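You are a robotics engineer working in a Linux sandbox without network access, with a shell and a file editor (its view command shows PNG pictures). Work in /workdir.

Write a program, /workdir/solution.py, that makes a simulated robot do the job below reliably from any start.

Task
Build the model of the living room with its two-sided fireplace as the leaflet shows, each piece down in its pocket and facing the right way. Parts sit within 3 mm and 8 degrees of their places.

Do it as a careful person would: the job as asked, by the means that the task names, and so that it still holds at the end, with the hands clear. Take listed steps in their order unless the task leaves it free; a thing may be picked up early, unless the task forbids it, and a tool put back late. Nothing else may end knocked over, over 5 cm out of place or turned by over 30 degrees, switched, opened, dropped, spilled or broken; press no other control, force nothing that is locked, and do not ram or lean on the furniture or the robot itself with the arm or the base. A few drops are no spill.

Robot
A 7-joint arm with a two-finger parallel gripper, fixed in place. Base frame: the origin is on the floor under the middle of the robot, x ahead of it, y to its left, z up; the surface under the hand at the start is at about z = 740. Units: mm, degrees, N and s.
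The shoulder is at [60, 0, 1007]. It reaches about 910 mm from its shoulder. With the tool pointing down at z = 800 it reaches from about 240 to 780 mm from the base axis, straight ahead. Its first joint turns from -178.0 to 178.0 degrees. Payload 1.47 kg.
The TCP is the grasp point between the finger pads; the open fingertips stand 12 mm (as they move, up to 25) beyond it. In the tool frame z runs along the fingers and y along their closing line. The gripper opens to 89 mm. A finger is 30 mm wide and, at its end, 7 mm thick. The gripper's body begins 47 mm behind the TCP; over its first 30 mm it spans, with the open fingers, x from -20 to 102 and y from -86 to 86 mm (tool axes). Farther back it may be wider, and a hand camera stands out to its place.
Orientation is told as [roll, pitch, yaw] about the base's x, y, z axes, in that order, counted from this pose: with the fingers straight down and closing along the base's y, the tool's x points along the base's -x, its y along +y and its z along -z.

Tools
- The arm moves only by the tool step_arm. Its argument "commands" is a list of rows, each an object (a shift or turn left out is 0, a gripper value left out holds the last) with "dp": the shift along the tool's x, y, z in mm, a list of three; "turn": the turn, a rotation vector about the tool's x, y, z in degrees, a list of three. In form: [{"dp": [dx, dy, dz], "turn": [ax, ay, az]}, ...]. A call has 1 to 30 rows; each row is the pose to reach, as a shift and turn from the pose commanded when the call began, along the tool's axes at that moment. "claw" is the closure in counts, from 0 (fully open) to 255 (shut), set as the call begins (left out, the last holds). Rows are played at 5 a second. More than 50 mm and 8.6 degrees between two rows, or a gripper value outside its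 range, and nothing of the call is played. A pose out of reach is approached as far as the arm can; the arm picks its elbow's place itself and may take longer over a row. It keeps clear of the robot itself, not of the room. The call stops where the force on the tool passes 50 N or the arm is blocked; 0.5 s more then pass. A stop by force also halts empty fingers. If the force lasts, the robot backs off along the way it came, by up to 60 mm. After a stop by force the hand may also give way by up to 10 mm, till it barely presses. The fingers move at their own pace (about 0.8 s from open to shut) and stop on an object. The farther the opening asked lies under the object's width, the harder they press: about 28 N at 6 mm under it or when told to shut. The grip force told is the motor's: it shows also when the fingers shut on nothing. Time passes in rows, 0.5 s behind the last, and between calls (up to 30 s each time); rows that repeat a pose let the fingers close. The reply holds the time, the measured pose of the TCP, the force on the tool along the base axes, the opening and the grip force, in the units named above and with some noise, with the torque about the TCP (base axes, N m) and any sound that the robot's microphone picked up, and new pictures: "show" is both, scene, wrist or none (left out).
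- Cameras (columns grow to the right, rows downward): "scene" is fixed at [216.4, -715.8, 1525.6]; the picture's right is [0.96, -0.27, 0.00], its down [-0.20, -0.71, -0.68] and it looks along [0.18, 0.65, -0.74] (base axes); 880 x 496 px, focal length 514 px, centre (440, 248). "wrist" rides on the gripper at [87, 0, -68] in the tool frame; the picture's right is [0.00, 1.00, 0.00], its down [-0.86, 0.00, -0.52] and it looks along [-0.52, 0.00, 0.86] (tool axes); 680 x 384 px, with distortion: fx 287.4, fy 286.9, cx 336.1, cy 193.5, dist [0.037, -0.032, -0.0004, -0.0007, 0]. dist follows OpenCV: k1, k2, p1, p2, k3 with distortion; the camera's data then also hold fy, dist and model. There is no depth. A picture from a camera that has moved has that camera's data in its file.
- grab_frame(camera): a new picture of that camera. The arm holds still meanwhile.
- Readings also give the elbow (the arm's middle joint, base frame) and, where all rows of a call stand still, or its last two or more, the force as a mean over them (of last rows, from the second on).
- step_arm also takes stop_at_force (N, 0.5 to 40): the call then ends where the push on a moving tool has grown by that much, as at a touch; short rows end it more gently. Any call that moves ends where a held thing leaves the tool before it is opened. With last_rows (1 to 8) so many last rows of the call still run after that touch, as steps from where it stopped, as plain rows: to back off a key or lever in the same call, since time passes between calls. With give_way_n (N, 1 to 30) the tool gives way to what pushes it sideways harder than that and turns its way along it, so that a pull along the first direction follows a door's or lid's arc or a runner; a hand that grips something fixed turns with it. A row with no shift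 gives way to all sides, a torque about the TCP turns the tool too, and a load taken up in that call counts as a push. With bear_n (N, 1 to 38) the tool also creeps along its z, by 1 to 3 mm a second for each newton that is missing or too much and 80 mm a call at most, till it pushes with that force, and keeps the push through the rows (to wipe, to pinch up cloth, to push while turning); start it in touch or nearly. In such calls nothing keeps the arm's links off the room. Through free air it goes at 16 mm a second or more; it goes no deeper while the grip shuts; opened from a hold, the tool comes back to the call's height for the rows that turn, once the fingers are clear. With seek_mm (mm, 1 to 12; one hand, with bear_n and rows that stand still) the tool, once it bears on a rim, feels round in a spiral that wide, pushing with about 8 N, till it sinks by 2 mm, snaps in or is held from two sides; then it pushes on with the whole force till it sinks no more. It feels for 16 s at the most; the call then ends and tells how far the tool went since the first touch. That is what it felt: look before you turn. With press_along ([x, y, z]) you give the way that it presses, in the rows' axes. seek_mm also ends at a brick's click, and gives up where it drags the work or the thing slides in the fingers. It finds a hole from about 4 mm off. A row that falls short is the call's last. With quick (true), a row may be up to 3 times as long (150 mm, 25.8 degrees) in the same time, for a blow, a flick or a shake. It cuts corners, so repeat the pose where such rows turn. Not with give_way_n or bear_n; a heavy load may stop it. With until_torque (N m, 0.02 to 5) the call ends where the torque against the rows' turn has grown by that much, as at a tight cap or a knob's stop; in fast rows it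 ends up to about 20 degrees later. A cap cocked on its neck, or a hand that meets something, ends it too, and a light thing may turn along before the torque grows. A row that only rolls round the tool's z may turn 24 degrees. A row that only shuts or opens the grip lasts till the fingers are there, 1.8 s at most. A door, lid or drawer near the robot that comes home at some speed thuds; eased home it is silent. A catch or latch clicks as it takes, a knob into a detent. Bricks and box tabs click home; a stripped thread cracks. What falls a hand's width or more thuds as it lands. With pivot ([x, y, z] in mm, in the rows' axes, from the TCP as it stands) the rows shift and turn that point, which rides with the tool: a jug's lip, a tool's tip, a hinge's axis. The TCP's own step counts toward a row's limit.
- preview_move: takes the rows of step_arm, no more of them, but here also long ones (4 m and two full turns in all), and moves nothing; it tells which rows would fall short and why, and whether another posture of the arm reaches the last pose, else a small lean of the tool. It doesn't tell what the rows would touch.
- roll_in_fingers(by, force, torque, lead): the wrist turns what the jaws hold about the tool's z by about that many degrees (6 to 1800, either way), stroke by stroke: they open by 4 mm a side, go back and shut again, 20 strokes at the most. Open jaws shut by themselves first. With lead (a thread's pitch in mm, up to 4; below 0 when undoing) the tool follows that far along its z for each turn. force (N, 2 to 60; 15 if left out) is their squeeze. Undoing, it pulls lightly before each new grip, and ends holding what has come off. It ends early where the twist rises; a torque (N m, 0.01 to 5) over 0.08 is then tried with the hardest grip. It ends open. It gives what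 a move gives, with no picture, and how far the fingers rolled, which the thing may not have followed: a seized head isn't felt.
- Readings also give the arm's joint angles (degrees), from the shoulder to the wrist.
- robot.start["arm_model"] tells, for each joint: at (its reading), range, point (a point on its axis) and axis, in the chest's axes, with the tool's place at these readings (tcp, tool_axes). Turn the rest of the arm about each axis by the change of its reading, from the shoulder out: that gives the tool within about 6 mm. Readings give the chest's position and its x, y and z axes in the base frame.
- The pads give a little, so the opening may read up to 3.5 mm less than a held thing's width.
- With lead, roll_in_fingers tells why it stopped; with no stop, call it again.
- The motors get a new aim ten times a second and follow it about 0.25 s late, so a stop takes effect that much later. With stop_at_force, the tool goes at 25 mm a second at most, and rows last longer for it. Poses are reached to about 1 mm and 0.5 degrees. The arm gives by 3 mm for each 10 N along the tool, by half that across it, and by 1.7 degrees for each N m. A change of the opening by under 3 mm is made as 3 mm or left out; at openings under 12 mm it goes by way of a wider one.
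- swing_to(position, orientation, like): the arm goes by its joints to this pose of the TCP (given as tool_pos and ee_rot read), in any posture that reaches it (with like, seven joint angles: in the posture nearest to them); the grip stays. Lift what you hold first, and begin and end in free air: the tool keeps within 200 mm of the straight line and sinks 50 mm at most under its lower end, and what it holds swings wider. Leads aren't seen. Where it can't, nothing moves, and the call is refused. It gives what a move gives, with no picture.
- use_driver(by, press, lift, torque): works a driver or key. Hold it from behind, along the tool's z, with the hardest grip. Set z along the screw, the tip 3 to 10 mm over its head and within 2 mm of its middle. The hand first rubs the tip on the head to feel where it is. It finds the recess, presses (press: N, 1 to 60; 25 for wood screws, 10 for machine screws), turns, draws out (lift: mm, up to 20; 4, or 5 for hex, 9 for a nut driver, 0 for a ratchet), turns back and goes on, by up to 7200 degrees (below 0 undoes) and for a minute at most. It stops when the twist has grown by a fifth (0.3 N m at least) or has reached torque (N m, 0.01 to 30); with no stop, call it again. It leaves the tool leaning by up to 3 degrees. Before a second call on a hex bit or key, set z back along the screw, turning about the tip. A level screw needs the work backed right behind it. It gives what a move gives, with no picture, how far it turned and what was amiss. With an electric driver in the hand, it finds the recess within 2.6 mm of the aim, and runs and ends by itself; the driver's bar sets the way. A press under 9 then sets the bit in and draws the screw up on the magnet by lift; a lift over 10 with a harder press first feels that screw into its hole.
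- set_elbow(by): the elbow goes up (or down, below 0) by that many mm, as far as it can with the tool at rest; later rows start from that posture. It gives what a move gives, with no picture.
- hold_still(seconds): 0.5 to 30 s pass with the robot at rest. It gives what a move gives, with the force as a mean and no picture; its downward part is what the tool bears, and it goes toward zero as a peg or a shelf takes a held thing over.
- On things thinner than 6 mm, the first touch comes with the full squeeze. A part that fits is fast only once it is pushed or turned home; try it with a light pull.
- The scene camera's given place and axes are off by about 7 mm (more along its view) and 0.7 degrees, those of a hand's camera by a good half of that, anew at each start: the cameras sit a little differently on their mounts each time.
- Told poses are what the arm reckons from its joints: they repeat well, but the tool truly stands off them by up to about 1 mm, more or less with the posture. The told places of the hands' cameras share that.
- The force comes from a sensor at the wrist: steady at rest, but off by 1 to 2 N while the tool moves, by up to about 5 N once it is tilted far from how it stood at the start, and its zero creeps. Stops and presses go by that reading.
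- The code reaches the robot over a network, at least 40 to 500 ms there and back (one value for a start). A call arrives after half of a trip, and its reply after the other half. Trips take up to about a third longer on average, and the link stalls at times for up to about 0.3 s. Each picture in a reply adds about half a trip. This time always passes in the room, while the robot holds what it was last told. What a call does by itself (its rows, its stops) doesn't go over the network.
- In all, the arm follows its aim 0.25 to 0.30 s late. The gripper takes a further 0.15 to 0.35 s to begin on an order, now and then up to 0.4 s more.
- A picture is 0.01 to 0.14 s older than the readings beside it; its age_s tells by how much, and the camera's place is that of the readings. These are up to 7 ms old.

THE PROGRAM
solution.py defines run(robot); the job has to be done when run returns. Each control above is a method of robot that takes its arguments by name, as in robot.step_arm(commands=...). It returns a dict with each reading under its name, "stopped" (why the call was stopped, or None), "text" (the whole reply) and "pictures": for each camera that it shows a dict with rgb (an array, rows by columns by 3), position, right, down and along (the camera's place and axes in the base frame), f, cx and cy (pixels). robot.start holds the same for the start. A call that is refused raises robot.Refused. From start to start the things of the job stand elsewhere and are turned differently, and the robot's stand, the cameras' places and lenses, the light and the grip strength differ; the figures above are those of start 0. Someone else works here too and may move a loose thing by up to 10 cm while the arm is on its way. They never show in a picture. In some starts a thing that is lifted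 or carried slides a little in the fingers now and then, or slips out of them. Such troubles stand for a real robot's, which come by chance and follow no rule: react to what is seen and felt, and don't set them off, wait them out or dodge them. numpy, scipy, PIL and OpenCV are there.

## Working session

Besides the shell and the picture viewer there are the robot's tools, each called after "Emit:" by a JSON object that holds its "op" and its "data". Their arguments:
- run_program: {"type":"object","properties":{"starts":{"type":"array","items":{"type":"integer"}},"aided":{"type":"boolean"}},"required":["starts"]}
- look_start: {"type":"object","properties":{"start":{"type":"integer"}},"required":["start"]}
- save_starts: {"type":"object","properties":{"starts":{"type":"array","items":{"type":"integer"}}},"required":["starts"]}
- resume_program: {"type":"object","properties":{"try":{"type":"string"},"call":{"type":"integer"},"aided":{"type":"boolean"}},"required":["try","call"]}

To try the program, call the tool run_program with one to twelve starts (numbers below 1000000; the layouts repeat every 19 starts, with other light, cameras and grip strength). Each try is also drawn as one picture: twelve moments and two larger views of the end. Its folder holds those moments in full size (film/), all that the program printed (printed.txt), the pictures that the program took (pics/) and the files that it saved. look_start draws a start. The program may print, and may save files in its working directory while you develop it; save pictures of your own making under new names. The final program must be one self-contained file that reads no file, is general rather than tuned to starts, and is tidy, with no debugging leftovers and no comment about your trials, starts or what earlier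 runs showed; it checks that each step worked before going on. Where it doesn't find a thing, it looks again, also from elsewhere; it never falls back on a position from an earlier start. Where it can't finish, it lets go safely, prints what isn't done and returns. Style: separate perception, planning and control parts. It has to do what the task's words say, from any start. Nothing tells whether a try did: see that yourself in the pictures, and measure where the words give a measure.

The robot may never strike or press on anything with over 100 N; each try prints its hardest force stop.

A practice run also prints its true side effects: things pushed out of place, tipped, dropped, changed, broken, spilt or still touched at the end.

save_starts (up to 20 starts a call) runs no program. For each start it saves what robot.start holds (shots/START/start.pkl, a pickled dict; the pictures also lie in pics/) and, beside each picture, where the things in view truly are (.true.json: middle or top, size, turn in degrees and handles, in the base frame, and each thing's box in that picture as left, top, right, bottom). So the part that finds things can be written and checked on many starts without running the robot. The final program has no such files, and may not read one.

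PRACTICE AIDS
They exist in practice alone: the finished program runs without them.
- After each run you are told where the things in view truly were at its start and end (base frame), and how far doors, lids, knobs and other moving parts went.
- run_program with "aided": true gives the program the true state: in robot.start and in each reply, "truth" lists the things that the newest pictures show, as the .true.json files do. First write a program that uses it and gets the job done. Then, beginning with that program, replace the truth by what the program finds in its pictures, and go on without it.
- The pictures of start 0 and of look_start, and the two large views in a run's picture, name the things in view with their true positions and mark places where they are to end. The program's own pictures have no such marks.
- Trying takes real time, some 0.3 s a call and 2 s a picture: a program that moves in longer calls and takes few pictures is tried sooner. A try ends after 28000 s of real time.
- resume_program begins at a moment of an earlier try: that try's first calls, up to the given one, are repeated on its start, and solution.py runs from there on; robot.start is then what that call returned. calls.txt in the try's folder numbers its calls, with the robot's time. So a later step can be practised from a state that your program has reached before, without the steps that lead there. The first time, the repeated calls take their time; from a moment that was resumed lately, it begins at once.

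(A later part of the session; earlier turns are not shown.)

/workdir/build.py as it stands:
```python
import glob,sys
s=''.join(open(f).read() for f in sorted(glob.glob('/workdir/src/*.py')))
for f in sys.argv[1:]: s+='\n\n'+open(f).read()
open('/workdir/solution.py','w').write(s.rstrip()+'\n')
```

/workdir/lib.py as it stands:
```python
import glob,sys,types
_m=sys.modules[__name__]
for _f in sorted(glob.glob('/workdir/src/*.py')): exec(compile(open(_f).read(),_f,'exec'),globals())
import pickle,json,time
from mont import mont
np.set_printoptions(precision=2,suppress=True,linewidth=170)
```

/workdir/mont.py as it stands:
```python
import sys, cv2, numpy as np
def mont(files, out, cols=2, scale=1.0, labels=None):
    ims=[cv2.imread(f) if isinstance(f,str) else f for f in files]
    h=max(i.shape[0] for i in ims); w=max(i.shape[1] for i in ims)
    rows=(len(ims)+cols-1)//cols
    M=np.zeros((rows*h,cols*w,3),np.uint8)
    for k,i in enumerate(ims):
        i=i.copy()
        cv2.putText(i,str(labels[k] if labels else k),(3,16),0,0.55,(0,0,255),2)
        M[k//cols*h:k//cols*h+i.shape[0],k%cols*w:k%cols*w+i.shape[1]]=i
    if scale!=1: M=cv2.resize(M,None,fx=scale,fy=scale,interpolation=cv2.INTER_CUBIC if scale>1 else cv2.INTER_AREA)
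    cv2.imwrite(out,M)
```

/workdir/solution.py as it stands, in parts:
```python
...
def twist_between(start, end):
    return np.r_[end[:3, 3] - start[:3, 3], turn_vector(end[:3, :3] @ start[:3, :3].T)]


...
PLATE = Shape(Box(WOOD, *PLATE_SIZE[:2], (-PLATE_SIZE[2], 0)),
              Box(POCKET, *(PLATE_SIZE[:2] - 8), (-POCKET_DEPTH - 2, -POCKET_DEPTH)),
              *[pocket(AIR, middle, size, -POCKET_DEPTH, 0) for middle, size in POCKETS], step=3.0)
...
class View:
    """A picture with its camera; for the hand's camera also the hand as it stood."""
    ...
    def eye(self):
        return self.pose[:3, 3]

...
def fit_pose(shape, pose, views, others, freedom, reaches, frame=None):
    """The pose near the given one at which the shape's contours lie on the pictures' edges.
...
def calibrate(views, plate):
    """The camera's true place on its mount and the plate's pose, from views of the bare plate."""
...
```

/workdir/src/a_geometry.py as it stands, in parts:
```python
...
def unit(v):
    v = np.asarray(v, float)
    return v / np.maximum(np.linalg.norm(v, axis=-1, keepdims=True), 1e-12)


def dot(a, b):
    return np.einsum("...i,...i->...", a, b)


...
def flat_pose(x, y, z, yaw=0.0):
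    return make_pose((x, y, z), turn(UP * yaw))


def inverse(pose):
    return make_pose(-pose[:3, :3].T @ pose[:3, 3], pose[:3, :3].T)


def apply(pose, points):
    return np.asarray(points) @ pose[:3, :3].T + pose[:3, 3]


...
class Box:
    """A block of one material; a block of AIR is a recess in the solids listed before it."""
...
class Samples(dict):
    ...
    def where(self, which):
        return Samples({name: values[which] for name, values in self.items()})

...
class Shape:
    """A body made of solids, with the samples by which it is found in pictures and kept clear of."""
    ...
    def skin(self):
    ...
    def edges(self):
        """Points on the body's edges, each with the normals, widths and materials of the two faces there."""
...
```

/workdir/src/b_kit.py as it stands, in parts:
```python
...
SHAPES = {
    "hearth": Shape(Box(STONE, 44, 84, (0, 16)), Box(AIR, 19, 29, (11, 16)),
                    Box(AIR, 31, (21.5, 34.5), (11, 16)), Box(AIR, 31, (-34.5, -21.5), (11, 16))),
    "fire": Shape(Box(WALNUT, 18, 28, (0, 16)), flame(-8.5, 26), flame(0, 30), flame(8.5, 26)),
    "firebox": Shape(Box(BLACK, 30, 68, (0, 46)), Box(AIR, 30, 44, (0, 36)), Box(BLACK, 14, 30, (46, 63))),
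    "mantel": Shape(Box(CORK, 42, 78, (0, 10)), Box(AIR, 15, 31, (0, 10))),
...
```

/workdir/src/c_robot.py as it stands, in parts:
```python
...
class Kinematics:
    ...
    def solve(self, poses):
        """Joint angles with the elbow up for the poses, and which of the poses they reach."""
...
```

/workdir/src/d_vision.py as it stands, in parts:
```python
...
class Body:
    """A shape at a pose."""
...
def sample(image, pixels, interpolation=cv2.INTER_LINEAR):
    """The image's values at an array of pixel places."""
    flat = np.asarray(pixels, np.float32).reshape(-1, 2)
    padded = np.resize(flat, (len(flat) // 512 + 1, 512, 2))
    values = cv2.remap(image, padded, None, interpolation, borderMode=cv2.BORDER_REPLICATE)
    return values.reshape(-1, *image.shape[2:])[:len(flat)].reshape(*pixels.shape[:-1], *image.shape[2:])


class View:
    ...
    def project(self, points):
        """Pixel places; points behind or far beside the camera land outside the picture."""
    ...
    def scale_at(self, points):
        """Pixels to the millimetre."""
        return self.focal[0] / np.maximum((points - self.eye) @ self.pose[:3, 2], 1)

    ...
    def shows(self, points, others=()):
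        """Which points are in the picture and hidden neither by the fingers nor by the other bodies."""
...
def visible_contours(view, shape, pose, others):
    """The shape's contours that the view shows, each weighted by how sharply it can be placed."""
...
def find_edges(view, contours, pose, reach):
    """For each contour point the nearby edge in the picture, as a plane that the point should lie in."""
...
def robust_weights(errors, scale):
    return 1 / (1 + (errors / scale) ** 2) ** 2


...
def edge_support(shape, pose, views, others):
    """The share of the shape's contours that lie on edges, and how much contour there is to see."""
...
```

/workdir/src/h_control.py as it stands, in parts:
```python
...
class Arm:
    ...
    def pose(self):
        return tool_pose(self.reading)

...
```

```bash
cd /workdir
cat > data.py <<'E'
from lib import *
import os
def log(i): return pickle.load(open([f for f in glob.glob(f'/workdir/runs/00[789]_start{i}/log.pkl')][0],'rb'))
def truth(i):
    T={}
    for c in ('scene','wrist'):
        for t in json.load(open(f'/workdir/shots/{i}/pics/000_{c}.true.json'))['things']: T[(t['name'],tuple(t['centre']))]=t
    return list(T.values())
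CAL=pickle.load(open('/workdir/cal.pkl','rb')) if os.path.exists('/workdir/cal.pkl') else {}
def views(i):
    m,p=CAL[i];L=log(i)
    return {tag:[View(r,mount=m) for r in L if r['tag']==tag] for tag in ('plate',-1,1)},p
E
cat > t.py <<'E'
from data import *
C={}
for i in range(19):
    L=log(i);t=time.time();V=[View(r) for r in L if r['tag']=='plate']
    m,p=calibrate(V,L[0]['plate']);C[i]=(m,p);dt=time.time()-t
    res=[]
    for r in L[:7]:
        v=View(r,mount=m);q=fit_pose(PLATE,p,[v],[],[5,5,5,1,1,1],(3,2,2));res.append(twist_between(p,q))
    print(i,twist_between(np.eye(4),m),p[:3,3],p[:2,2]*57.3,'res',np.sqrt((np.array(res)**2).mean(0)),round(dt,1))
pickle.dump(C,open('cal.pkl','wb'))
E
python3 t.py
```

```text
0 [-2.23  0.3   9.3  -0.58 -0.31 -0.61] [452.4   30.86 760.02] [-0.04  0.  ] res [0.14 0.12 0.15 0.05 0.07 0.02] 4.0
1 [-3.82  3.64  2.14 -0.31 -0.23 -0.17] [434.41 357.63 759.98] [ 0.   -0.01] res [0.1  0.1  0.13 0.04 0.04 0.02] 0.7
2 [-0.21  2.33 -5.35  0.14  0.12  0.2 ] [381.34 382.41 760.33] [-0.07  0.07] res [0.13 0.14 0.19 0.02 0.03 0.01] 0.7
3 [-2.81 -0.27  3.77  0.28 -0.26  1.41] [470.89 391.93 759.55] [ 0.04 -0.15] res [0.32 0.44 0.14 0.18 0.13 0.03] 0.6
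4 [ 0.55 -0.81  1.99 -0.03  0.01  0.  ] [378.1  396.58 760.23] [0.06 0.08] res [0.07 0.1  0.18 0.04 0.04 0.01] 0.7
5 [-1.02 -1.93 -0.63 -0.17  0.19  0.08] [463.83 262.62 759.61] [0.   0.13] res [0.09 0.09 0.18 0.02 0.03 0.02] 0.7
6 [-2.66  1.23 -2.48 -0.34 -0.27  0.03] [357.82 410.36 759.34] [-0.04  0.02] res [0.09 0.08 0.17 0.04 0.03 0.02] 0.7
7 [-3.75  3.23 -7.16  0.01 -0.   -0.09] [317.37 400.6  759.98] [ 0.03 -0.05] res [0.11 0.08 0.13 0.02 0.03 0.02] 0.7
8 [ 3.9   1.83  2.84  0.01 -0.3  -0.2 ] [ 443.7  -138.36  760.63] [-0.02  0.02] res [0.11 0.15 0.09 0.04 0.05 0.02] 0.7
9 [-0.35 -3.1  -5.59 -0.12 -0.05 -0.71] [394.54 311.16 760.36] [-0.02 -0.  ] res [0.21 0.17 0.13 0.07 0.08 0.02] 0.7
10 [ 0.57  2.68 -2.37 -0.18 -0.19  0.07] [354.23 359.36 759.83] [0.07 0.02] res [0.1  0.16 0.25 0.02 0.07 0.02] 0.7
11 [-2.35  2.4  -4.49  0.5   0.15  0.39] [469.51  -2.39 759.89] [-0.05 -0.03] res [0.04 0.07 0.12 0.02 0.03 0.02] 0.7
12 [ 3.98  3.42  1.98  0.12  0.15 -0.05] [452.35  25.73 759.32] [-0.05 -0.01] res [0.17 0.11 0.15 0.04 0.05 0.02] 0.7
13 [-0.8   1.84 -6.62  0.05  0.3  -0.01] [388.85 421.29 760.62] [-0.01  0.03] res [0.18 0.11 0.11 0.04 0.03 0.02] 0.7
14 [-2.53  1.56  2.97  0.31  0.05 -0.29] [458.23 -92.99 760.14] [-0.06  0.02] res [0.1  0.09 0.08 0.04 0.04 0.02] 0.7
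15 [-1.58  1.51 -7.24  0.15 -0.06  0.24] [452.68 297.05 758.77] [0.07 0.09] res [0.14 0.06 0.07 0.03 0.02 0.02] 0.7
16 [-1.16 -1.07  0.25 -0.41  0.19 -0.52] [444.43  25.33 760.05] [-0.08 -0.04] res [0.06 0.13 0.2  0.02 0.05 0.02] 0.7
17 [-0.04  0.72  7.59 -0.26 -0.04 -0.07] [472.32 -99.78 759.87] [-0.02  0.06] res [0.11 0.11 0.14 0.03 0.06 0.02] 0.7
18 [-0.55 -0.08  1.73  0.33  0.21 -0.12] [494.92 246.75 760.18] [-0.02 -0.06] res [0.09 0.19 0.19 0.06 0.04 0.02] 0.7
```

```bash
cd /workdir && cat > t.py <<'E'
from data import *
ims=[];lab=[]
for i in range(19):
    V,p=views(i)
    for side in (-1,1):
        v=min(V[side],key=lambda v:v.pose[2,2])
        U,W=np.meshgrid(side*345+np.arange(-190,190,1.5),np.arange(220,-240,-1.5))
        ims.append(np.clip(sample(v.image,v.project(apply(p,np.stack([U,W,0*U-5],-1)))),0,255)[:,:,::-1].astype(np.uint8));lab.append(i)
mont(ims[:20],'v/a.png',6,labels=lab[:20]);mont(ims[20:],'v/b.png',6,labels=lab[20:])
E
python3 t.py
```

```text
(no output)
```

View /workdir/v/a.png

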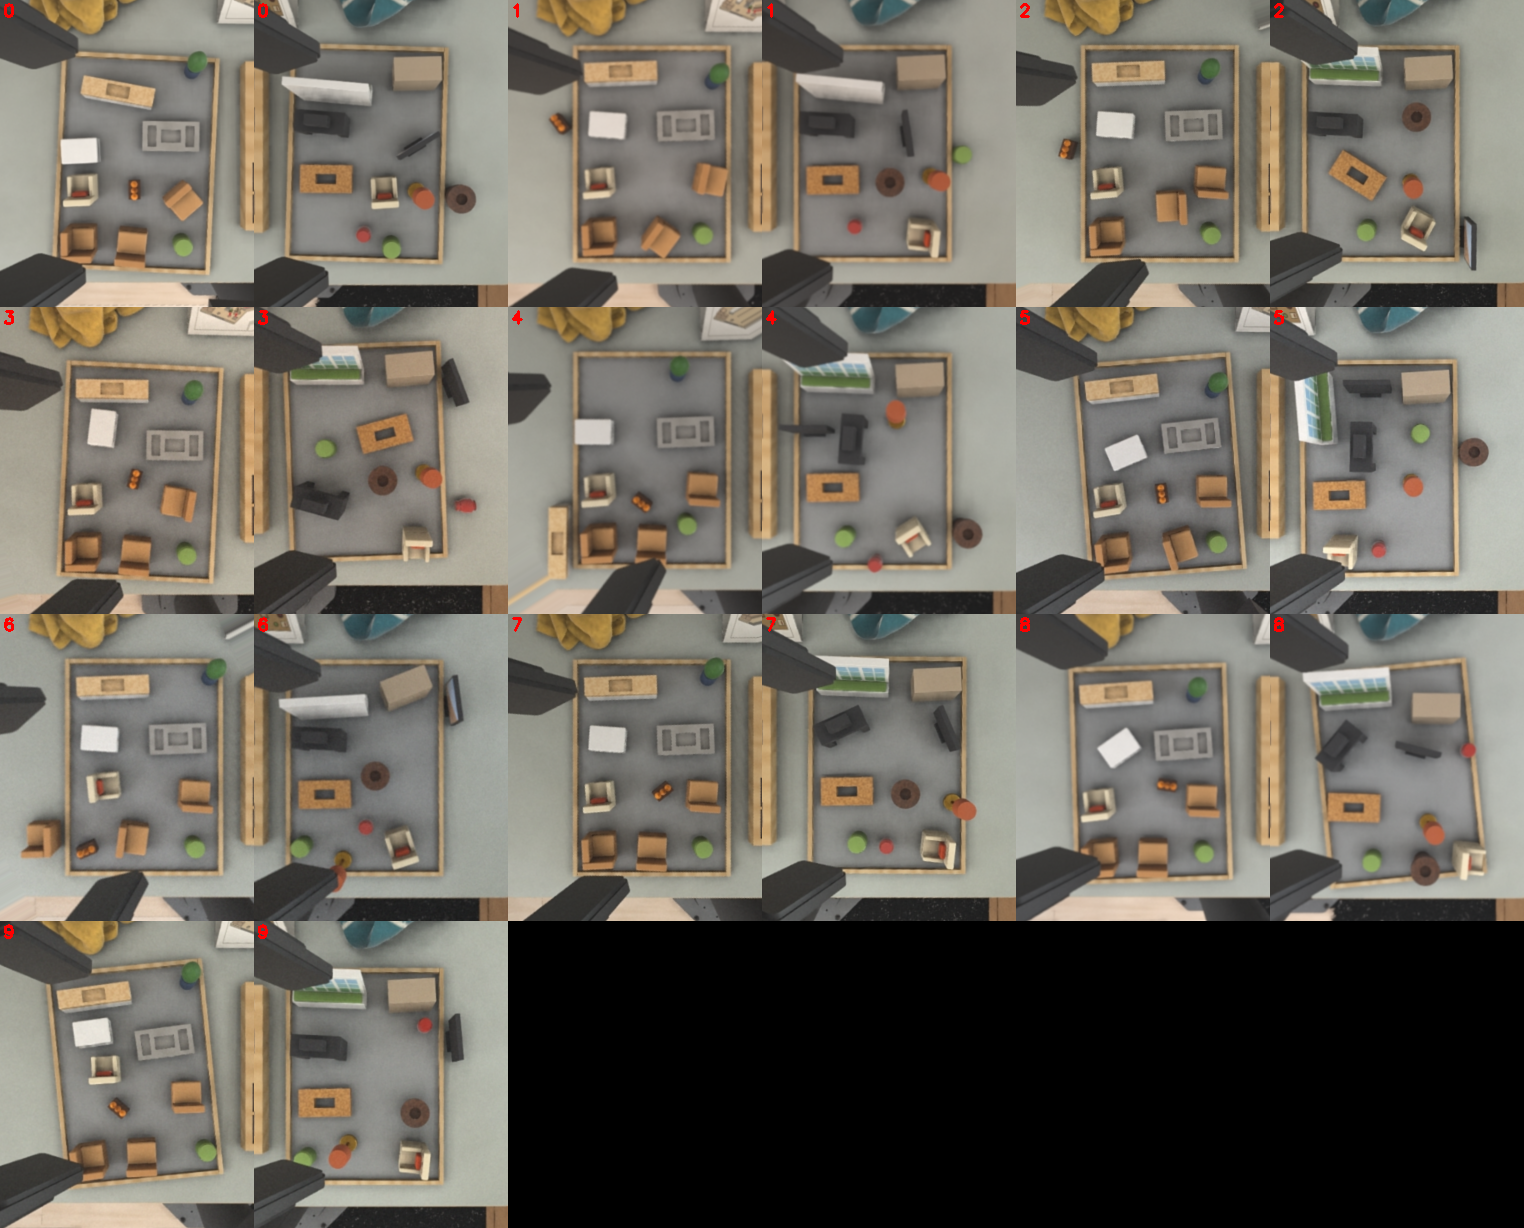

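View /workdir/v/b.png

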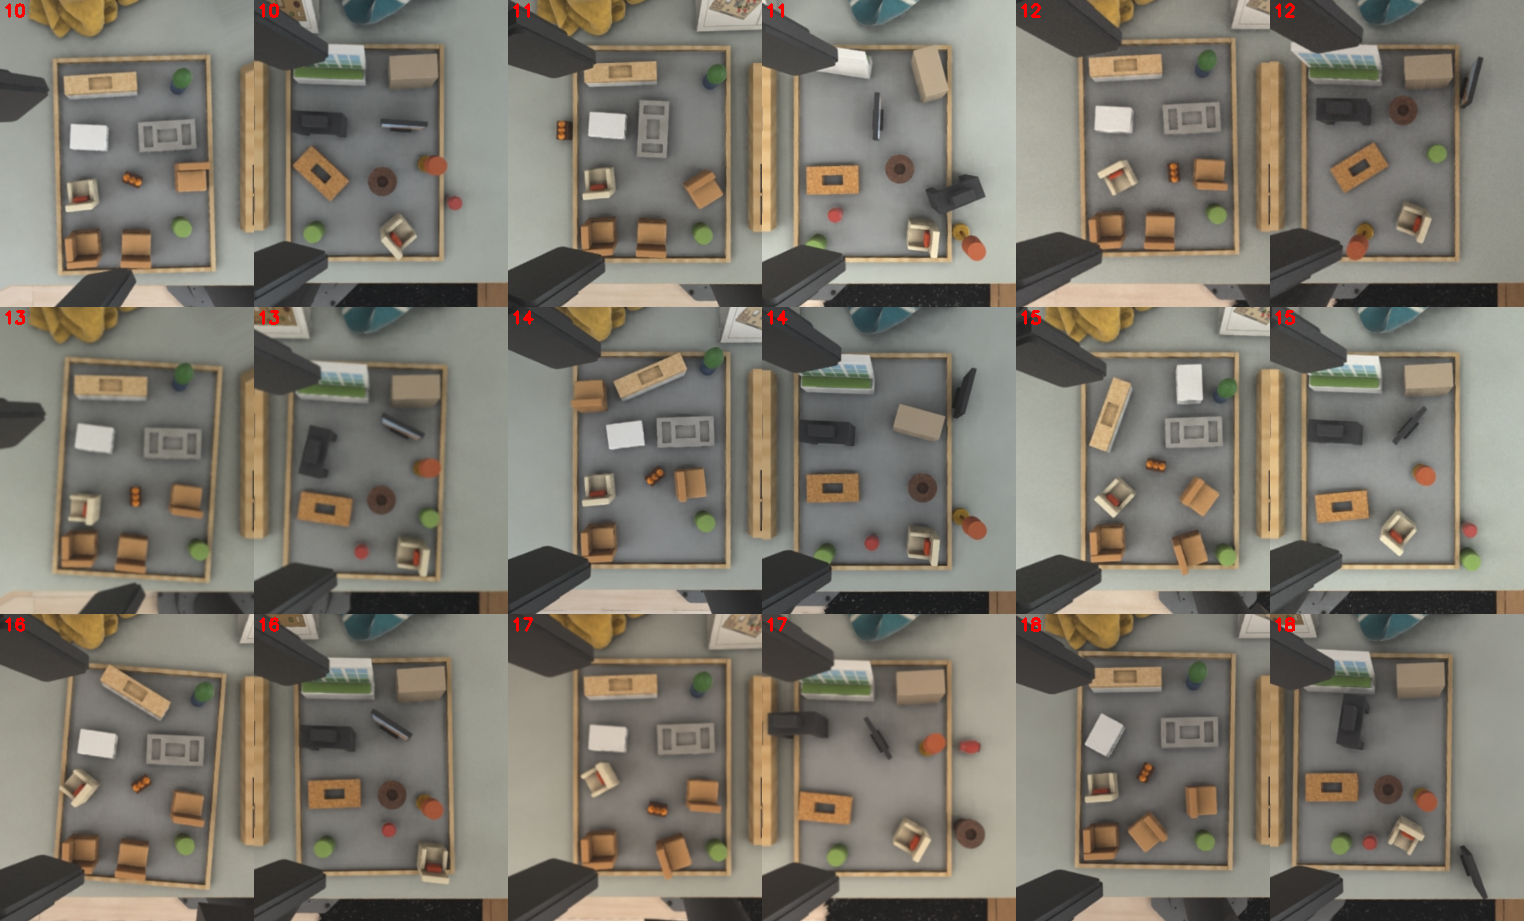

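```bash
cd /workdir && cat >> data.py <<'E'
def crop(v,P,half=45,out=180,draw=None):
    c=v.project(np.array(P,float));s=out/(2*half*v.scale_at(np.array(P,float)))
    M=np.array([[s,0,out/2-s*c[0]],[0,s,out/2-s*c[1]]])
    im=np.clip(cv2.warpAffine(v.image,M,(out,out),flags=cv2.INTER_CUBIC),0,255)[:,:,::-1].astype(np.uint8).copy()
    for b,col in draw or []:
        cs=visible_contours(v,b.shape,b.pose,[])
        for q in v.project(apply(b.pose,cs.point))*s+M[:,2]:
            if 0<=q[0]<out-1 and 0<=q[1]<out-1: im[int(q[1]+.5),int(q[0]+.5)]=col
    return im
E
cat > t.py <<'E'
from data import *
ims=[]
for i,P in ((3,(470,-78,-10)),(17,(465,20,-10)),(11,(445,-70,10)),(17,(215,55,10)),(3,(455,108,0)),(10,(455,-85,-5))):
    V,p=views(i)
    ims+=[crop(v,apply(p,P),55,210) for v in V[1]]
mont(ims,'v/a.png',7)
E
python3 t.py
```

```text
(no output)
```

View /workdir/v/a.png

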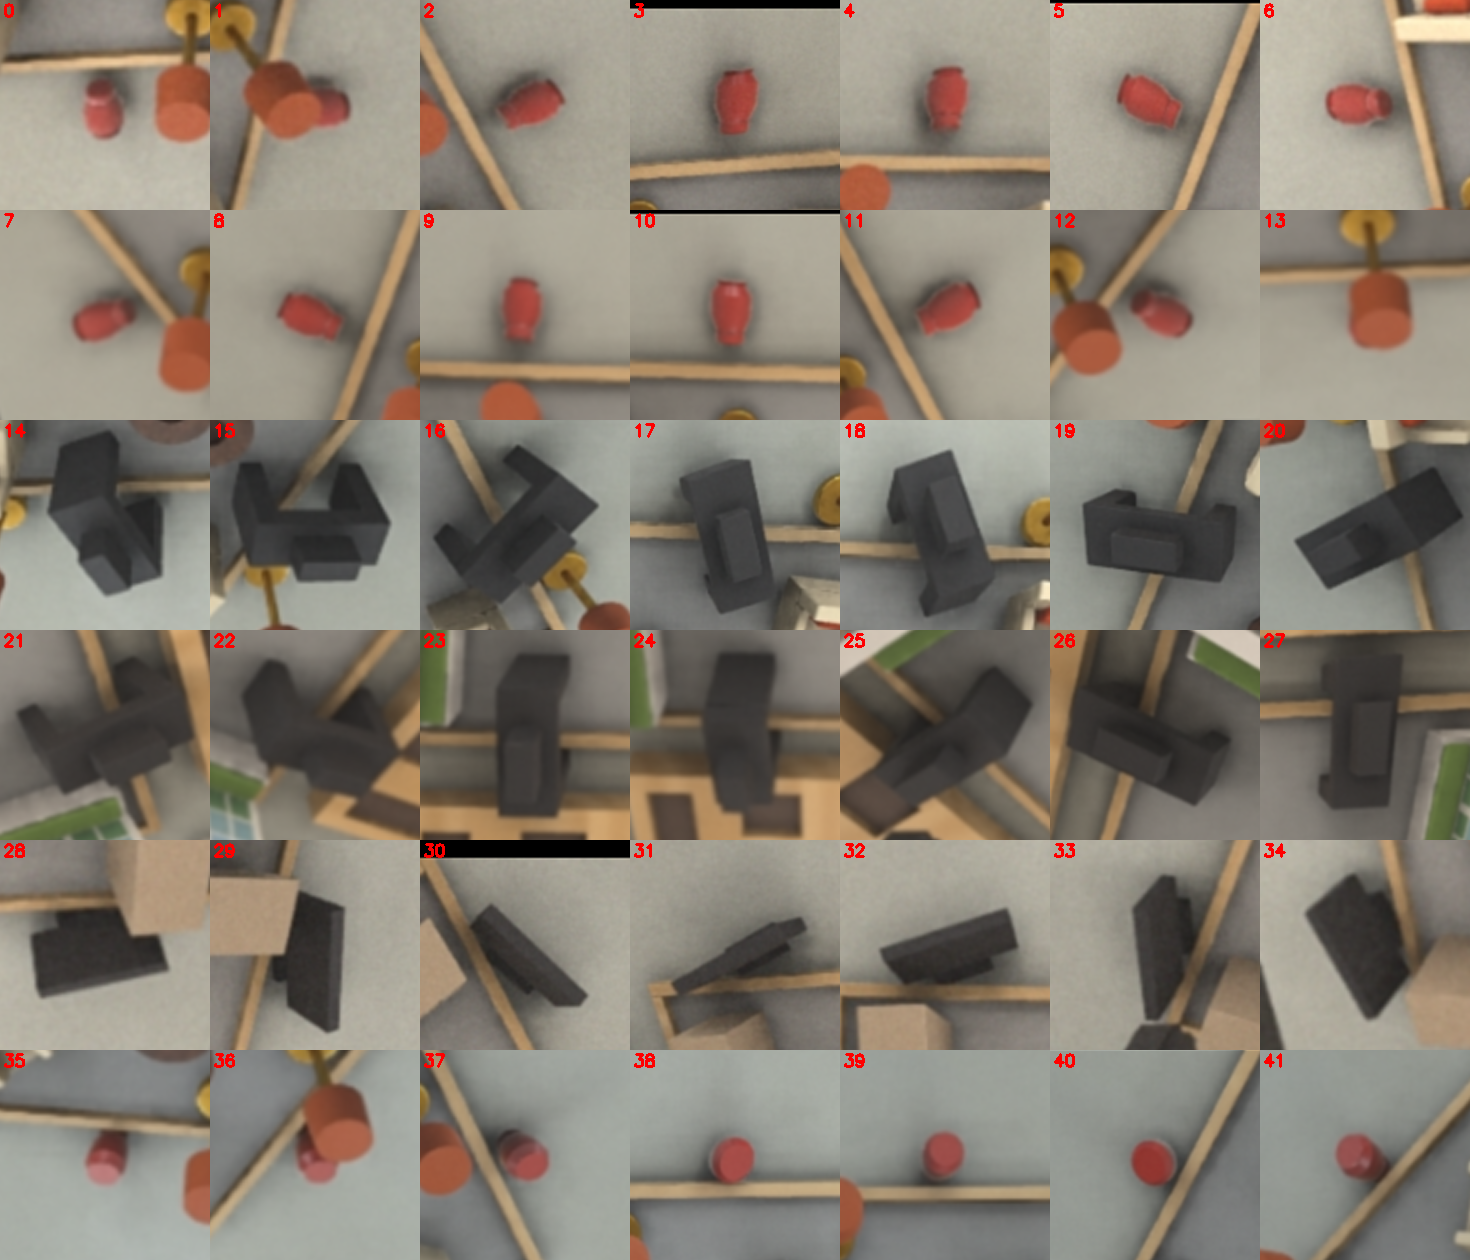

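```bash
cd /workdir && cat > t.py <<'E'
from data import *
seen={}
for i in range(19):
    for t in truth(i):
        seen.setdefault(t['name'],set()).add(tuple(t['size']))
        if t['tilt']: print(i,t['name'],t['tilt'],t['centre'],t['foot_top_z'])
print(seen)
def tray(W,L,t,H): return Shape(Box(WOOD,W,L,(0,H)),Box(FELT,W-2*t,L-2*t,(4,5)),Box(AIR,W-2*t,L-2*t,(5,H)),step=4.0)
from scipy.optimize import minimize
for i,side in ((1,-1),(1,1),(7,-1),(15,1)):
    V,p=views(i);T=tray(236,324,7,10);q=p@flat_pose(side*308,-10,-20)
    q=fit_pose(T,q,V[side],[],[20,20,.1,.01,.01,3],(14,10,8,6,4,3,2))
    print(twist_between(np.eye(4),inverse(p)@q),edge_support(T,q,V[side],[]))
    rows=[];
    for v in V[side]:
        c=visible_contours(v,T,q,[]);c=c.where(c.point[:,2]>9);e=find_edges(v,c,q,3);g=e.gradient@q[:3,:3]
        P=c.point;alongy=np.abs(c.along[:,1])>.9;alongx=np.abs(c.along[:,0])>.9
        outer=np.where(alongy,np.abs(P[:,0])>115,np.abs(P[:,1])>159)
        A=np.c_[g[:,0]*np.sign(P[:,0])*alongy*outer,g[:,0]*np.sign(P[:,0])*alongy*~outer,g[:,1]*np.sign(P[:,1])*alongx*outer,g[:,1]*np.sign(P[:,1])*alongx*~outer,g[:,2],g[:,0],g[:,1]]
        rows.append(np.c_[A,e.offset,e.weight])
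    R=np.vstack(rows);x=np.zeros(7)
    for s in (3,1,.6,.6):
        w=R[:,8]*robust_weights(R[:,7]-R[:,:7]@x,s);x=np.linalg.solve((R[:,:7].T*w)@R[:,:7],(R[:,:7].T*w)@R[:,7])
    print('   ',np.array([236,222,324,310,10,0,0])+x*[2,2,2,2,1,1,1])
E
python3 t.py
```

```text
3 model television 5 [880.0, 178.0, 764.0] [738.0, 789.0]
11 model firebox 5 [425.0, -444.0, 774.0] [740.0, 809.0]
17 model firebox 5 [537.0, -311.0, 774.0] [740.0, 809.0]
{'model hearth': {(44.0, 84.0, 16.0)}, 'model log fire': {(18.0, 28.0, 30.0)}, 'model firebox': {(30.0, 68.0, 63.0)}, 'model mantel': {(42.0, 78.0, 10.0)}, 'model chimney': {(32.0, 64.0, 46.0)}, 'model sofa corner': {(42.0, 42.0, 42.0)}, 'model sofa seat': {(42.0, 42.0, 42.0)}, 'model coffee table': {(36.0, 52.0, 24.0)}, 'model media unit': {(104.0, 26.0, 26.0)}, 'model television': {(64.0, 16.0, 45.0)}, 'model ottoman': {(27.0, 27.0, 26.0)}, 'model armchair': {(36.0, 38.0, 52.0)}, 'model pedestal table': {(40.0, 40.0, 40.0)}}
[-317.65   -7.11  -20.26   -0.     -0.     -0.02] (np.float64(0.6353070697837297), np.float64(1808.7450582654947))
    [233.4  219.01 323.47 309.93  10.22   1.17  -0.05]
[317.62  -6.19 -20.22  -0.     0.    -0.02] (np.float64(0.6219656178184819), np.float64(1775.7446295811815))
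    [233.44 219.17 323.32 309.93  10.37  -1.09  -0.02]
[-317.65   -7.12  -20.31   -0.     -0.     -0.  ] (np.float64(0.6716889381057087), np.float64(1782.530129230617))
    [233.25 219.92 323.33 310.18  10.34   1.07  -0.01]
[317.33  -6.81 -20.31   0.     0.    -0.07] (np.float64(0.6044879961210053), np.float64(1773.216008984061))
    [233.05 220.37 322.94 309.67  10.77  -0.73   0.07]
```

```bash
cd /workdir && cat >> data.py <<'E'
NAMES={'model hearth':'hearth','model log fire':'fire','model firebox':'firebox','model mantel':'mantel','model chimney':'chimney','model sofa corner':'corner','model sofa seat':'seat','model coffee table':'coffee table','model media unit':'media unit','model television':'television','model ottoman':'ottoman','model armchair':'armchair','model pedestal table':'pedestal','model vase':'vase','model window seat':'window','model floor lamp':'lamp','model potted plant':'plant'}
def true_pose(t):
    n=NAMES[t['name']];return n,flat_pose(*t['centre'][:2],t['foot_top_z'][0],t['yaw']+180*(n in('seat','corner','armchair')))
E
cat > t.py <<'E'
from data import *
rec={}
for i in range(19):
    V,p=views(i);T=[true_pose(t) for t in truth(i) if not t['tilt']]
    if i==0:
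        it=pickle.load(open('items.pkl','rb'));print([(a[0]) for a in it] if isinstance(it,list) else it.keys())
    B=[Body(SHAPES[n],q) for n,q in T]+[Body(PLATE,p)]
    sk=PLATE.skin.where((PLATE.skin.normal[:,2]>.9)&(PLATE.skin.material==WOOD));P=apply(p,sk.point[::7])
    refs=[np.median(sample(v.image,v.project(P[v.shows(P)])),0) for v in V['plate']];ref=np.median(refs,0)
    print(i,ref,np.array(refs)[:,1].round())
    for (n,q),b in zip(T,B):
        vs=V[-1 if apply(inverse(p),q[:3,3])[0]<0 else 1];oth=[o for o in B if o is not b]
        sk=b.shape.skin;P=apply(q,sk.point);N=sk.normal@q[:3,:3].T
        for v in vs:
            ok=dot(N,unit(v.eye-P))>.3;ok&=cKDTree(b.shape.edges.point).query(sk.point)[0]>2.5
            ok[ok]=v.shows(P[ok]+.3*N[ok],B)
            c=sample(v.image,v.project(P))
            for m in set(sk.material[ok]):
                for up in (0,1):
                    k=ok&(sk.material==m)&((N[:,2]>.7)==up)
                    if k.sum()>2: rec.setdefault((m,up),[]).append(np.r_[i,np.median(c[k],0),ref])
names='AIR WOOD POCKET STONE BLACK CORK TAUPE TAN WHITE BIRCH SCREEN GREEN CREAM CUSHION WALNUT FLAME RED SHADE BRASS LEAF NAVY GLASS LAWN TABLE FELT'.split()
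for (m,up),r in sorted(rec.items()):
    r=np.array(r);c=np.log((r[:,1:4]+10)/(r[:,4:7]+10));f=np.c_[c[:,1],c[:,0]-c[:,1],c[:,2]-c[:,1]];c=np.log(r[:,1:4]+10);g=np.c_[c[:,1],c[:,0]-c[:,1],c[:,2]-c[:,1]]
    print(names[m],up,len(r),np.median(r[:,1:4],0).round(),np.median(f,0),f.std(0),'raw',g.std(0))
E
python3 t.py
```

```text
dict_keys(['hearth', 'fire', 'firebox', 'mantel', 'chimney', 'corner', 'seat', 'coffee table', 'media unit', 'television', 'armchair', 'ottoman', 'pedestal', 'vase', 'window', 'lamp', 'plant'])
0 [192.18 156.84 110.64] [157. 145. 155. 168. 164. 150. 157.]
1 [191.9  153.6  108.54] [145. 154. 148. 161. 164. 168. 151.]
2 [190.71 156.64 110.61] [161. 157. 156. 158. 150. 148. 163.]
3 [194.97 154.06 104.93] [156. 170. 151. 146. 153. 174. 154.]
4 [181.08 148.42 105.39] [158. 142. 148. 151. 143. 135. 154.]
5 [199.97 165.03 119.35] [154. 165. 180. 163. 175. 155. 177.]
6 [182.38 150.46 108.37] [153. 148. 163. 157. 147. 144. 150.]
7 [200.25 164.96 115.72] [165. 168. 159. 163. 166. 162. 166.]
8 [183.98 152.53 110.73] [157. 157. 149. 142. 149. 153. 153.]
9 [207.77 170.   119.89] [174. 180. 164. 170. 163. 166. 181.]
10 [180.74 151.88 110.02] [142. 150. 150. 152. 153. 154. 152.]
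11 [201.52 166.74 118.67] [164. 167. 176. 160. 168. 157. 174.]
12 [184.61 149.31 105.36] [150. 154. 149. 147. 146. 157. 141.]
13 [185.41 154.04 108.35] [136. 149. 158. 161. 154. 143. 155.]
14 [180.38 151.37 111.04] [143. 154. 151. 151. 153. 139. 158.]
15 [195.94 163.71 117.06] [168. 164. 161. 181. 149. 165. 153.]
16 [179.24 143.85  99.72] [144. 139. 155. 141. 147. 145. 144.]
17 [203.57 160.63 109.55] [161. 167. 160. 165. 161. 159. 159.]
18 [175.25 141.75 100.6 ] [142. 141. 140. 149. 142. 144. 135.]
STONE 0 75 [96. 93. 88.] [-0.47 -0.16  0.27] [0.14 0.01 0.01] raw [0.14 0.02 0.02]
STONE 1 133 [141. 135. 127.] [-0.12 -0.15  0.26] [0.06 0.   0.01] raw [0.07 0.02 0.02]
BLACK 0 128 [51. 50. 50.] [-1.01 -0.18  0.31] [0.08 0.01 0.01] raw [0.09 0.02 0.01]
BLACK 1 242 [53. 52. 52.] [-0.97 -0.17  0.31] [0.16 0.04 0.04] raw [0.16 0.04 0.04]
CORK 0 115 [86. 64. 44.] [-0.81  0.06  0.02] [0.16 0.04 0.06] raw [0.16 0.04 0.06]
CORK 1 133 [172. 124.  77.] [-0.2   0.11 -0.12] [0.05 0.01 0.02] raw [0.07 0.02 0.02]
TAUPE 0 102 [115. 101.  85.] [-0.41 -0.08  0.16] [0.13 0.02 0.01] raw [0.14 0.03 0.02]
TAUPE 1 133 [161. 142. 119.] [-0.08 -0.07  0.16] [0.05 0.   0.01] raw [0.07 0.02 0.02]
TAN 0 300 [88. 64. 48.] [-0.79  0.08  0.04] [0.2  0.02 0.04] raw [0.2  0.03 0.05]
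TAN 1 399 [164. 123.  82.] [-0.22  0.08 -0.05] [0.09 0.01 0.01] raw [0.1  0.02 0.02]
WHITE 0 162 [151. 147. 142.] [-0.05 -0.17  0.28] [0.14 0.01 0.02] raw [0.15 0.02 0.02]
WHITE 1 133 [217. 212. 204.] [ 0.3  -0.17  0.28] [0.05 0.   0.01] raw [0.07 0.02 0.02]
BIRCH 1 133 [199. 164. 119.] [ 0.05 -0.01  0.02] [0.06 0.01 0.01] raw [0.07 0.02 0.02]
SCREEN 0 30 [120. 115. 121.] [-0.24 -0.19  0.34] [0.14 0.04 0.03] raw [0.15 0.05 0.04]
GREEN 0 221 [67. 76. 48.] [-0.65 -0.3  -0.07] [0.13 0.07 0.05] raw [0.13 0.07 0.05]
GREEN 1 260 [130. 153.  86.] [-0.01 -0.34 -0.21] [0.06 0.04 0.02] raw [0.07 0.05 0.02]
CREAM 0 220 [130. 118.  98.] [-0.26 -0.1   0.15] [0.21 0.03 0.02] raw [0.21 0.03 0.02]
CREAM 1 266 [150. 136. 113.] [-0.13 -0.1   0.15] [0.12 0.02 0.01] raw [0.13 0.02 0.02]
CUSHION 0 79 [104.  53.  40.] [-0.98  0.4   0.11] [0.11 0.06 0.05] raw [0.12 0.06 0.05]
WALNUT 0 213 [63. 51. 44.] [-1.   -0.    0.21] [0.13 0.05 0.03] raw [0.13 0.06 0.04]
WALNUT 1 132 [89. 68. 58.] [-0.75  0.05  0.18] [0.08 0.03 0.02] raw [0.1  0.03 0.03]
FLAME 0 133 [165.  99.  48.] [-0.41  0.27 -0.32] [0.09 0.04 0.08] raw [0.1  0.05 0.08]
FLAME 1 133 [157.  98.  53.] [-0.42  0.25 -0.24] [0.14 0.11 0.19] raw [0.15 0.11 0.19]
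```

```bash
cd /workdir && cat > t.py <<'E'
from data import *
names='AIR WOOD POCKET STONE BLACK CORK TAUPE TAN WHITE BIRCH SCREEN GREEN CREAM CUSHION WALNUT FLAME RED SHADE BRASS LEAF NAVY GLASS LAWN TABLE FELT'.split()
it=pickle.load(open('items.pkl','rb'));print(it['vase'])
V,p=views(0);ref=np.array([192.18,156.84,110.64]);gain=np.array([190,156,110])/ref
L=pickle.load(open('runs/004_start0/log.pkl','rb'));he=pickle.load(open('he0.pkl','rb'))
VV=[View(l,mount=he) for l in L[15:]] if isinstance(he,np.ndarray) else print(he)
it={k:(v if np.shape(v)==(4,4) else v[0]) for k,v in it.items()}
B=[Body(SHAPES[n],q) for n,q in it.items()]
for n in ('vase','window','lamp','plant','armchair','fire','television','corner'):
    b=Body(SHAPES[n],it[n]);q=b.pose;sk=b.shape.skin;P=apply(q,sk.point);N=sk.normal@q[:3,:3].T;rec={}
    for v in VV+V[1]+V[-1]:
        ok=dot(N,unit(v.eye-P))>.3;ok&=cKDTree(b.shape.edges.point).query(sk.point)[0]>1.5
        ok[ok]=v.shows(P[ok]+.3*N[ok],B);c=sample(v.image,v.project(P))*gain
        for m in set(sk.material[ok]):
            for up in (0,1):
                rec.setdefault((m,up),[]).append(c[ok&(sk.material==m)&((N[:,2]>.7)==up)])
    for (m,up),r in sorted(rec.items()):
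        r=np.vstack(r)
        if len(r)>5:
            r=r[np.argsort(r.sum(1))];k=len(r);print(n,names[m],up,k,[np.median(r[int(a*k):int((a+.2)*k)+1],0).round() for a in (.05,.4,.75)])
for P in ((-300,-60,-15),(300,-120,-15),(0,-170,-20),(25,0,-5)): print([np.median([sample(v.image,v.project(apply(p,np.array([P]))))[0] for v in vs],0)*gain for vs in V.values()])
E
python3 t.py
```

```text
(np.float64(343.68818730637287), np.float64(-295.2464843675123), np.float64(745.0), 0)Traceback (most recent call last):
  File "/workdir/t.py", line 6, in <module>
    VV=[View(l,mount=he) for l in L[15:]] if isinstance(he,np.ndarray) else print(he)
        ~~~~^^^^^^^^^^^^
  File "/workdir/src/d_vision.py", line 50, in __init__
    self.pose = self.told @ mount
                ~~~~~~~~~~^~~~~~~
ValueError: matmul: Input operand 1 has a mismatch in its core dimension 0, with gufunc signature (n?,k),(k,m?)->(n?,m?) (size 12 is different from 4)
```

```bash
cd /workdir && sed -i 's/^VV=.*/VV=[View(l,mount=nudged(np.eye(4),he[:6])) for l in L[15:]]/; s/^it={k.*/it={k:flat_pose(*v) for k,v in it.items()}/' t.py && python3 t.py
```

```text
(np.float64(343.68818730637287), np.float64(-295.2464843675123), np.float64(745.0), 0)
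vase RED 0 854 [array([79., 53., 51.]), array([111.,  65.,  61.]), array([155.,  91.,  86.])]
vase RED 1 337 [array([158.,  69.,  61.]), array([164.,  77.,  70.]), array([178.,  97.,  95.])]
window WHITE 0 8979 [array([118., 116., 111.]), array([154., 152., 145.]), array([188., 184., 176.])]
window WHITE 1 1693 [array([199., 195., 187.]), array([210., 207., 198.]), array([220., 217., 208.])]
window GLASS 0 764 [array([77., 91., 71.]), array([ 94., 110., 108.]), array([118., 124., 121.])]
window LAWN 0 24 [array([141., 141., 135.]), array([150., 147., 140.]), array([153., 154., 148.])]
window LAWN 1 819 [array([51., 58., 40.]), array([64., 75., 48.]), array([75., 89., 56.])]
lamp SHADE 0 1048 [array([107.,  61.,  44.]), array([134.,  74.,  51.]), array([156.,  87.,  61.])]
lamp SHADE 1 717 [array([153.,  85.,  59.]), array([166.,  93.,  64.]), array([174., 102.,  75.])]
lamp BRASS 0 707 [array([80., 62., 33.]), array([96., 74., 40.]), array([131., 100.,  77.])]
lamp BRASS 1 866 [array([113.,  85.,  40.]), array([134., 103.,  45.]), array([159., 127.,  60.])]
plant LEAF 0 808 [array([60., 79., 51.]), array([69., 95., 58.]), array([ 82., 108.,  70.])]
plant LEAF 1 437 [array([70., 93., 58.]), array([ 77., 104.,  66.]), array([ 90., 114.,  80.])]
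plant NAVY 0 795 [array([50., 54., 62.]), array([57., 62., 73.]), array([66., 71., 83.])]
armchair CREAM 0 3073 [array([93., 84., 69.]), array([137., 128., 108.]), array([173., 160., 134.])]
armchair CREAM 1 1126 [array([111.,  98.,  81.]), array([144., 131., 109.]), array([208., 195., 164.])]
armchair CUSHION 0 186 [array([75., 44., 36.]), array([92., 49., 39.]), array([105.,  52.,  41.])]
armchair CUSHION 1 94 [array([91., 50., 41.]), array([125.,  62.,  47.]), array([134.,  67.,  51.])]
fire WALNUT 0 659 [array([50., 42., 37.]), array([58., 48., 42.]), array([70., 58., 51.])]
fire WALNUT 1 537 [array([70., 52., 42.]), array([80., 60., 49.]), array([104.,  75.,  57.])]
fire FLAME 0 827 [array([137.,  80.,  40.]), array([172., 104.,  49.]), array([201., 123.,  55.])]
fire FLAME 1 390 [array([132.,  90.,  47.]), array([155., 110.,  75.]), array([196., 122.,  60.])]
television BLACK 0 1620 [array([52., 51., 50.]), array([57., 56., 55.]), array([62., 61., 60.])]
television BLACK 1 1366 [array([43., 42., 41.]), array([61., 61., 60.]), array([70., 70., 69.])]
television SCREEN 0 1407 [array([90., 75., 62.]), array([100.,  95.,  97.]), array([107., 119., 131.])]
corner TAN 0 2112 [array([75., 56., 41.]), array([89., 66., 48.]), array([122.,  90.,  63.])]
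corner TAN 1 2025 [array([111.,  83.,  57.]), array([148., 112.,  75.]), array([183., 135.,  90.])]
[array([99.86, 84.74, 64.94]), array([111.62, 109.44, 106.12]), array([108.75, 104.65,  99.33])]
[array([121.44, 120.36, 116.07]), array([163.24, 165.26, 129.59]), array([122.77, 121.84, 118.02])]
[array([171.1 , 174.09, 163.53]), array([171.14, 173.79, 163.91]), array([165.11, 167.46, 158.49])]
[array([91.1 , 78.82, 70.1 ]), array([186.11, 152.42, 106.31]), array([97.27, 86.44, 79.54])]
```

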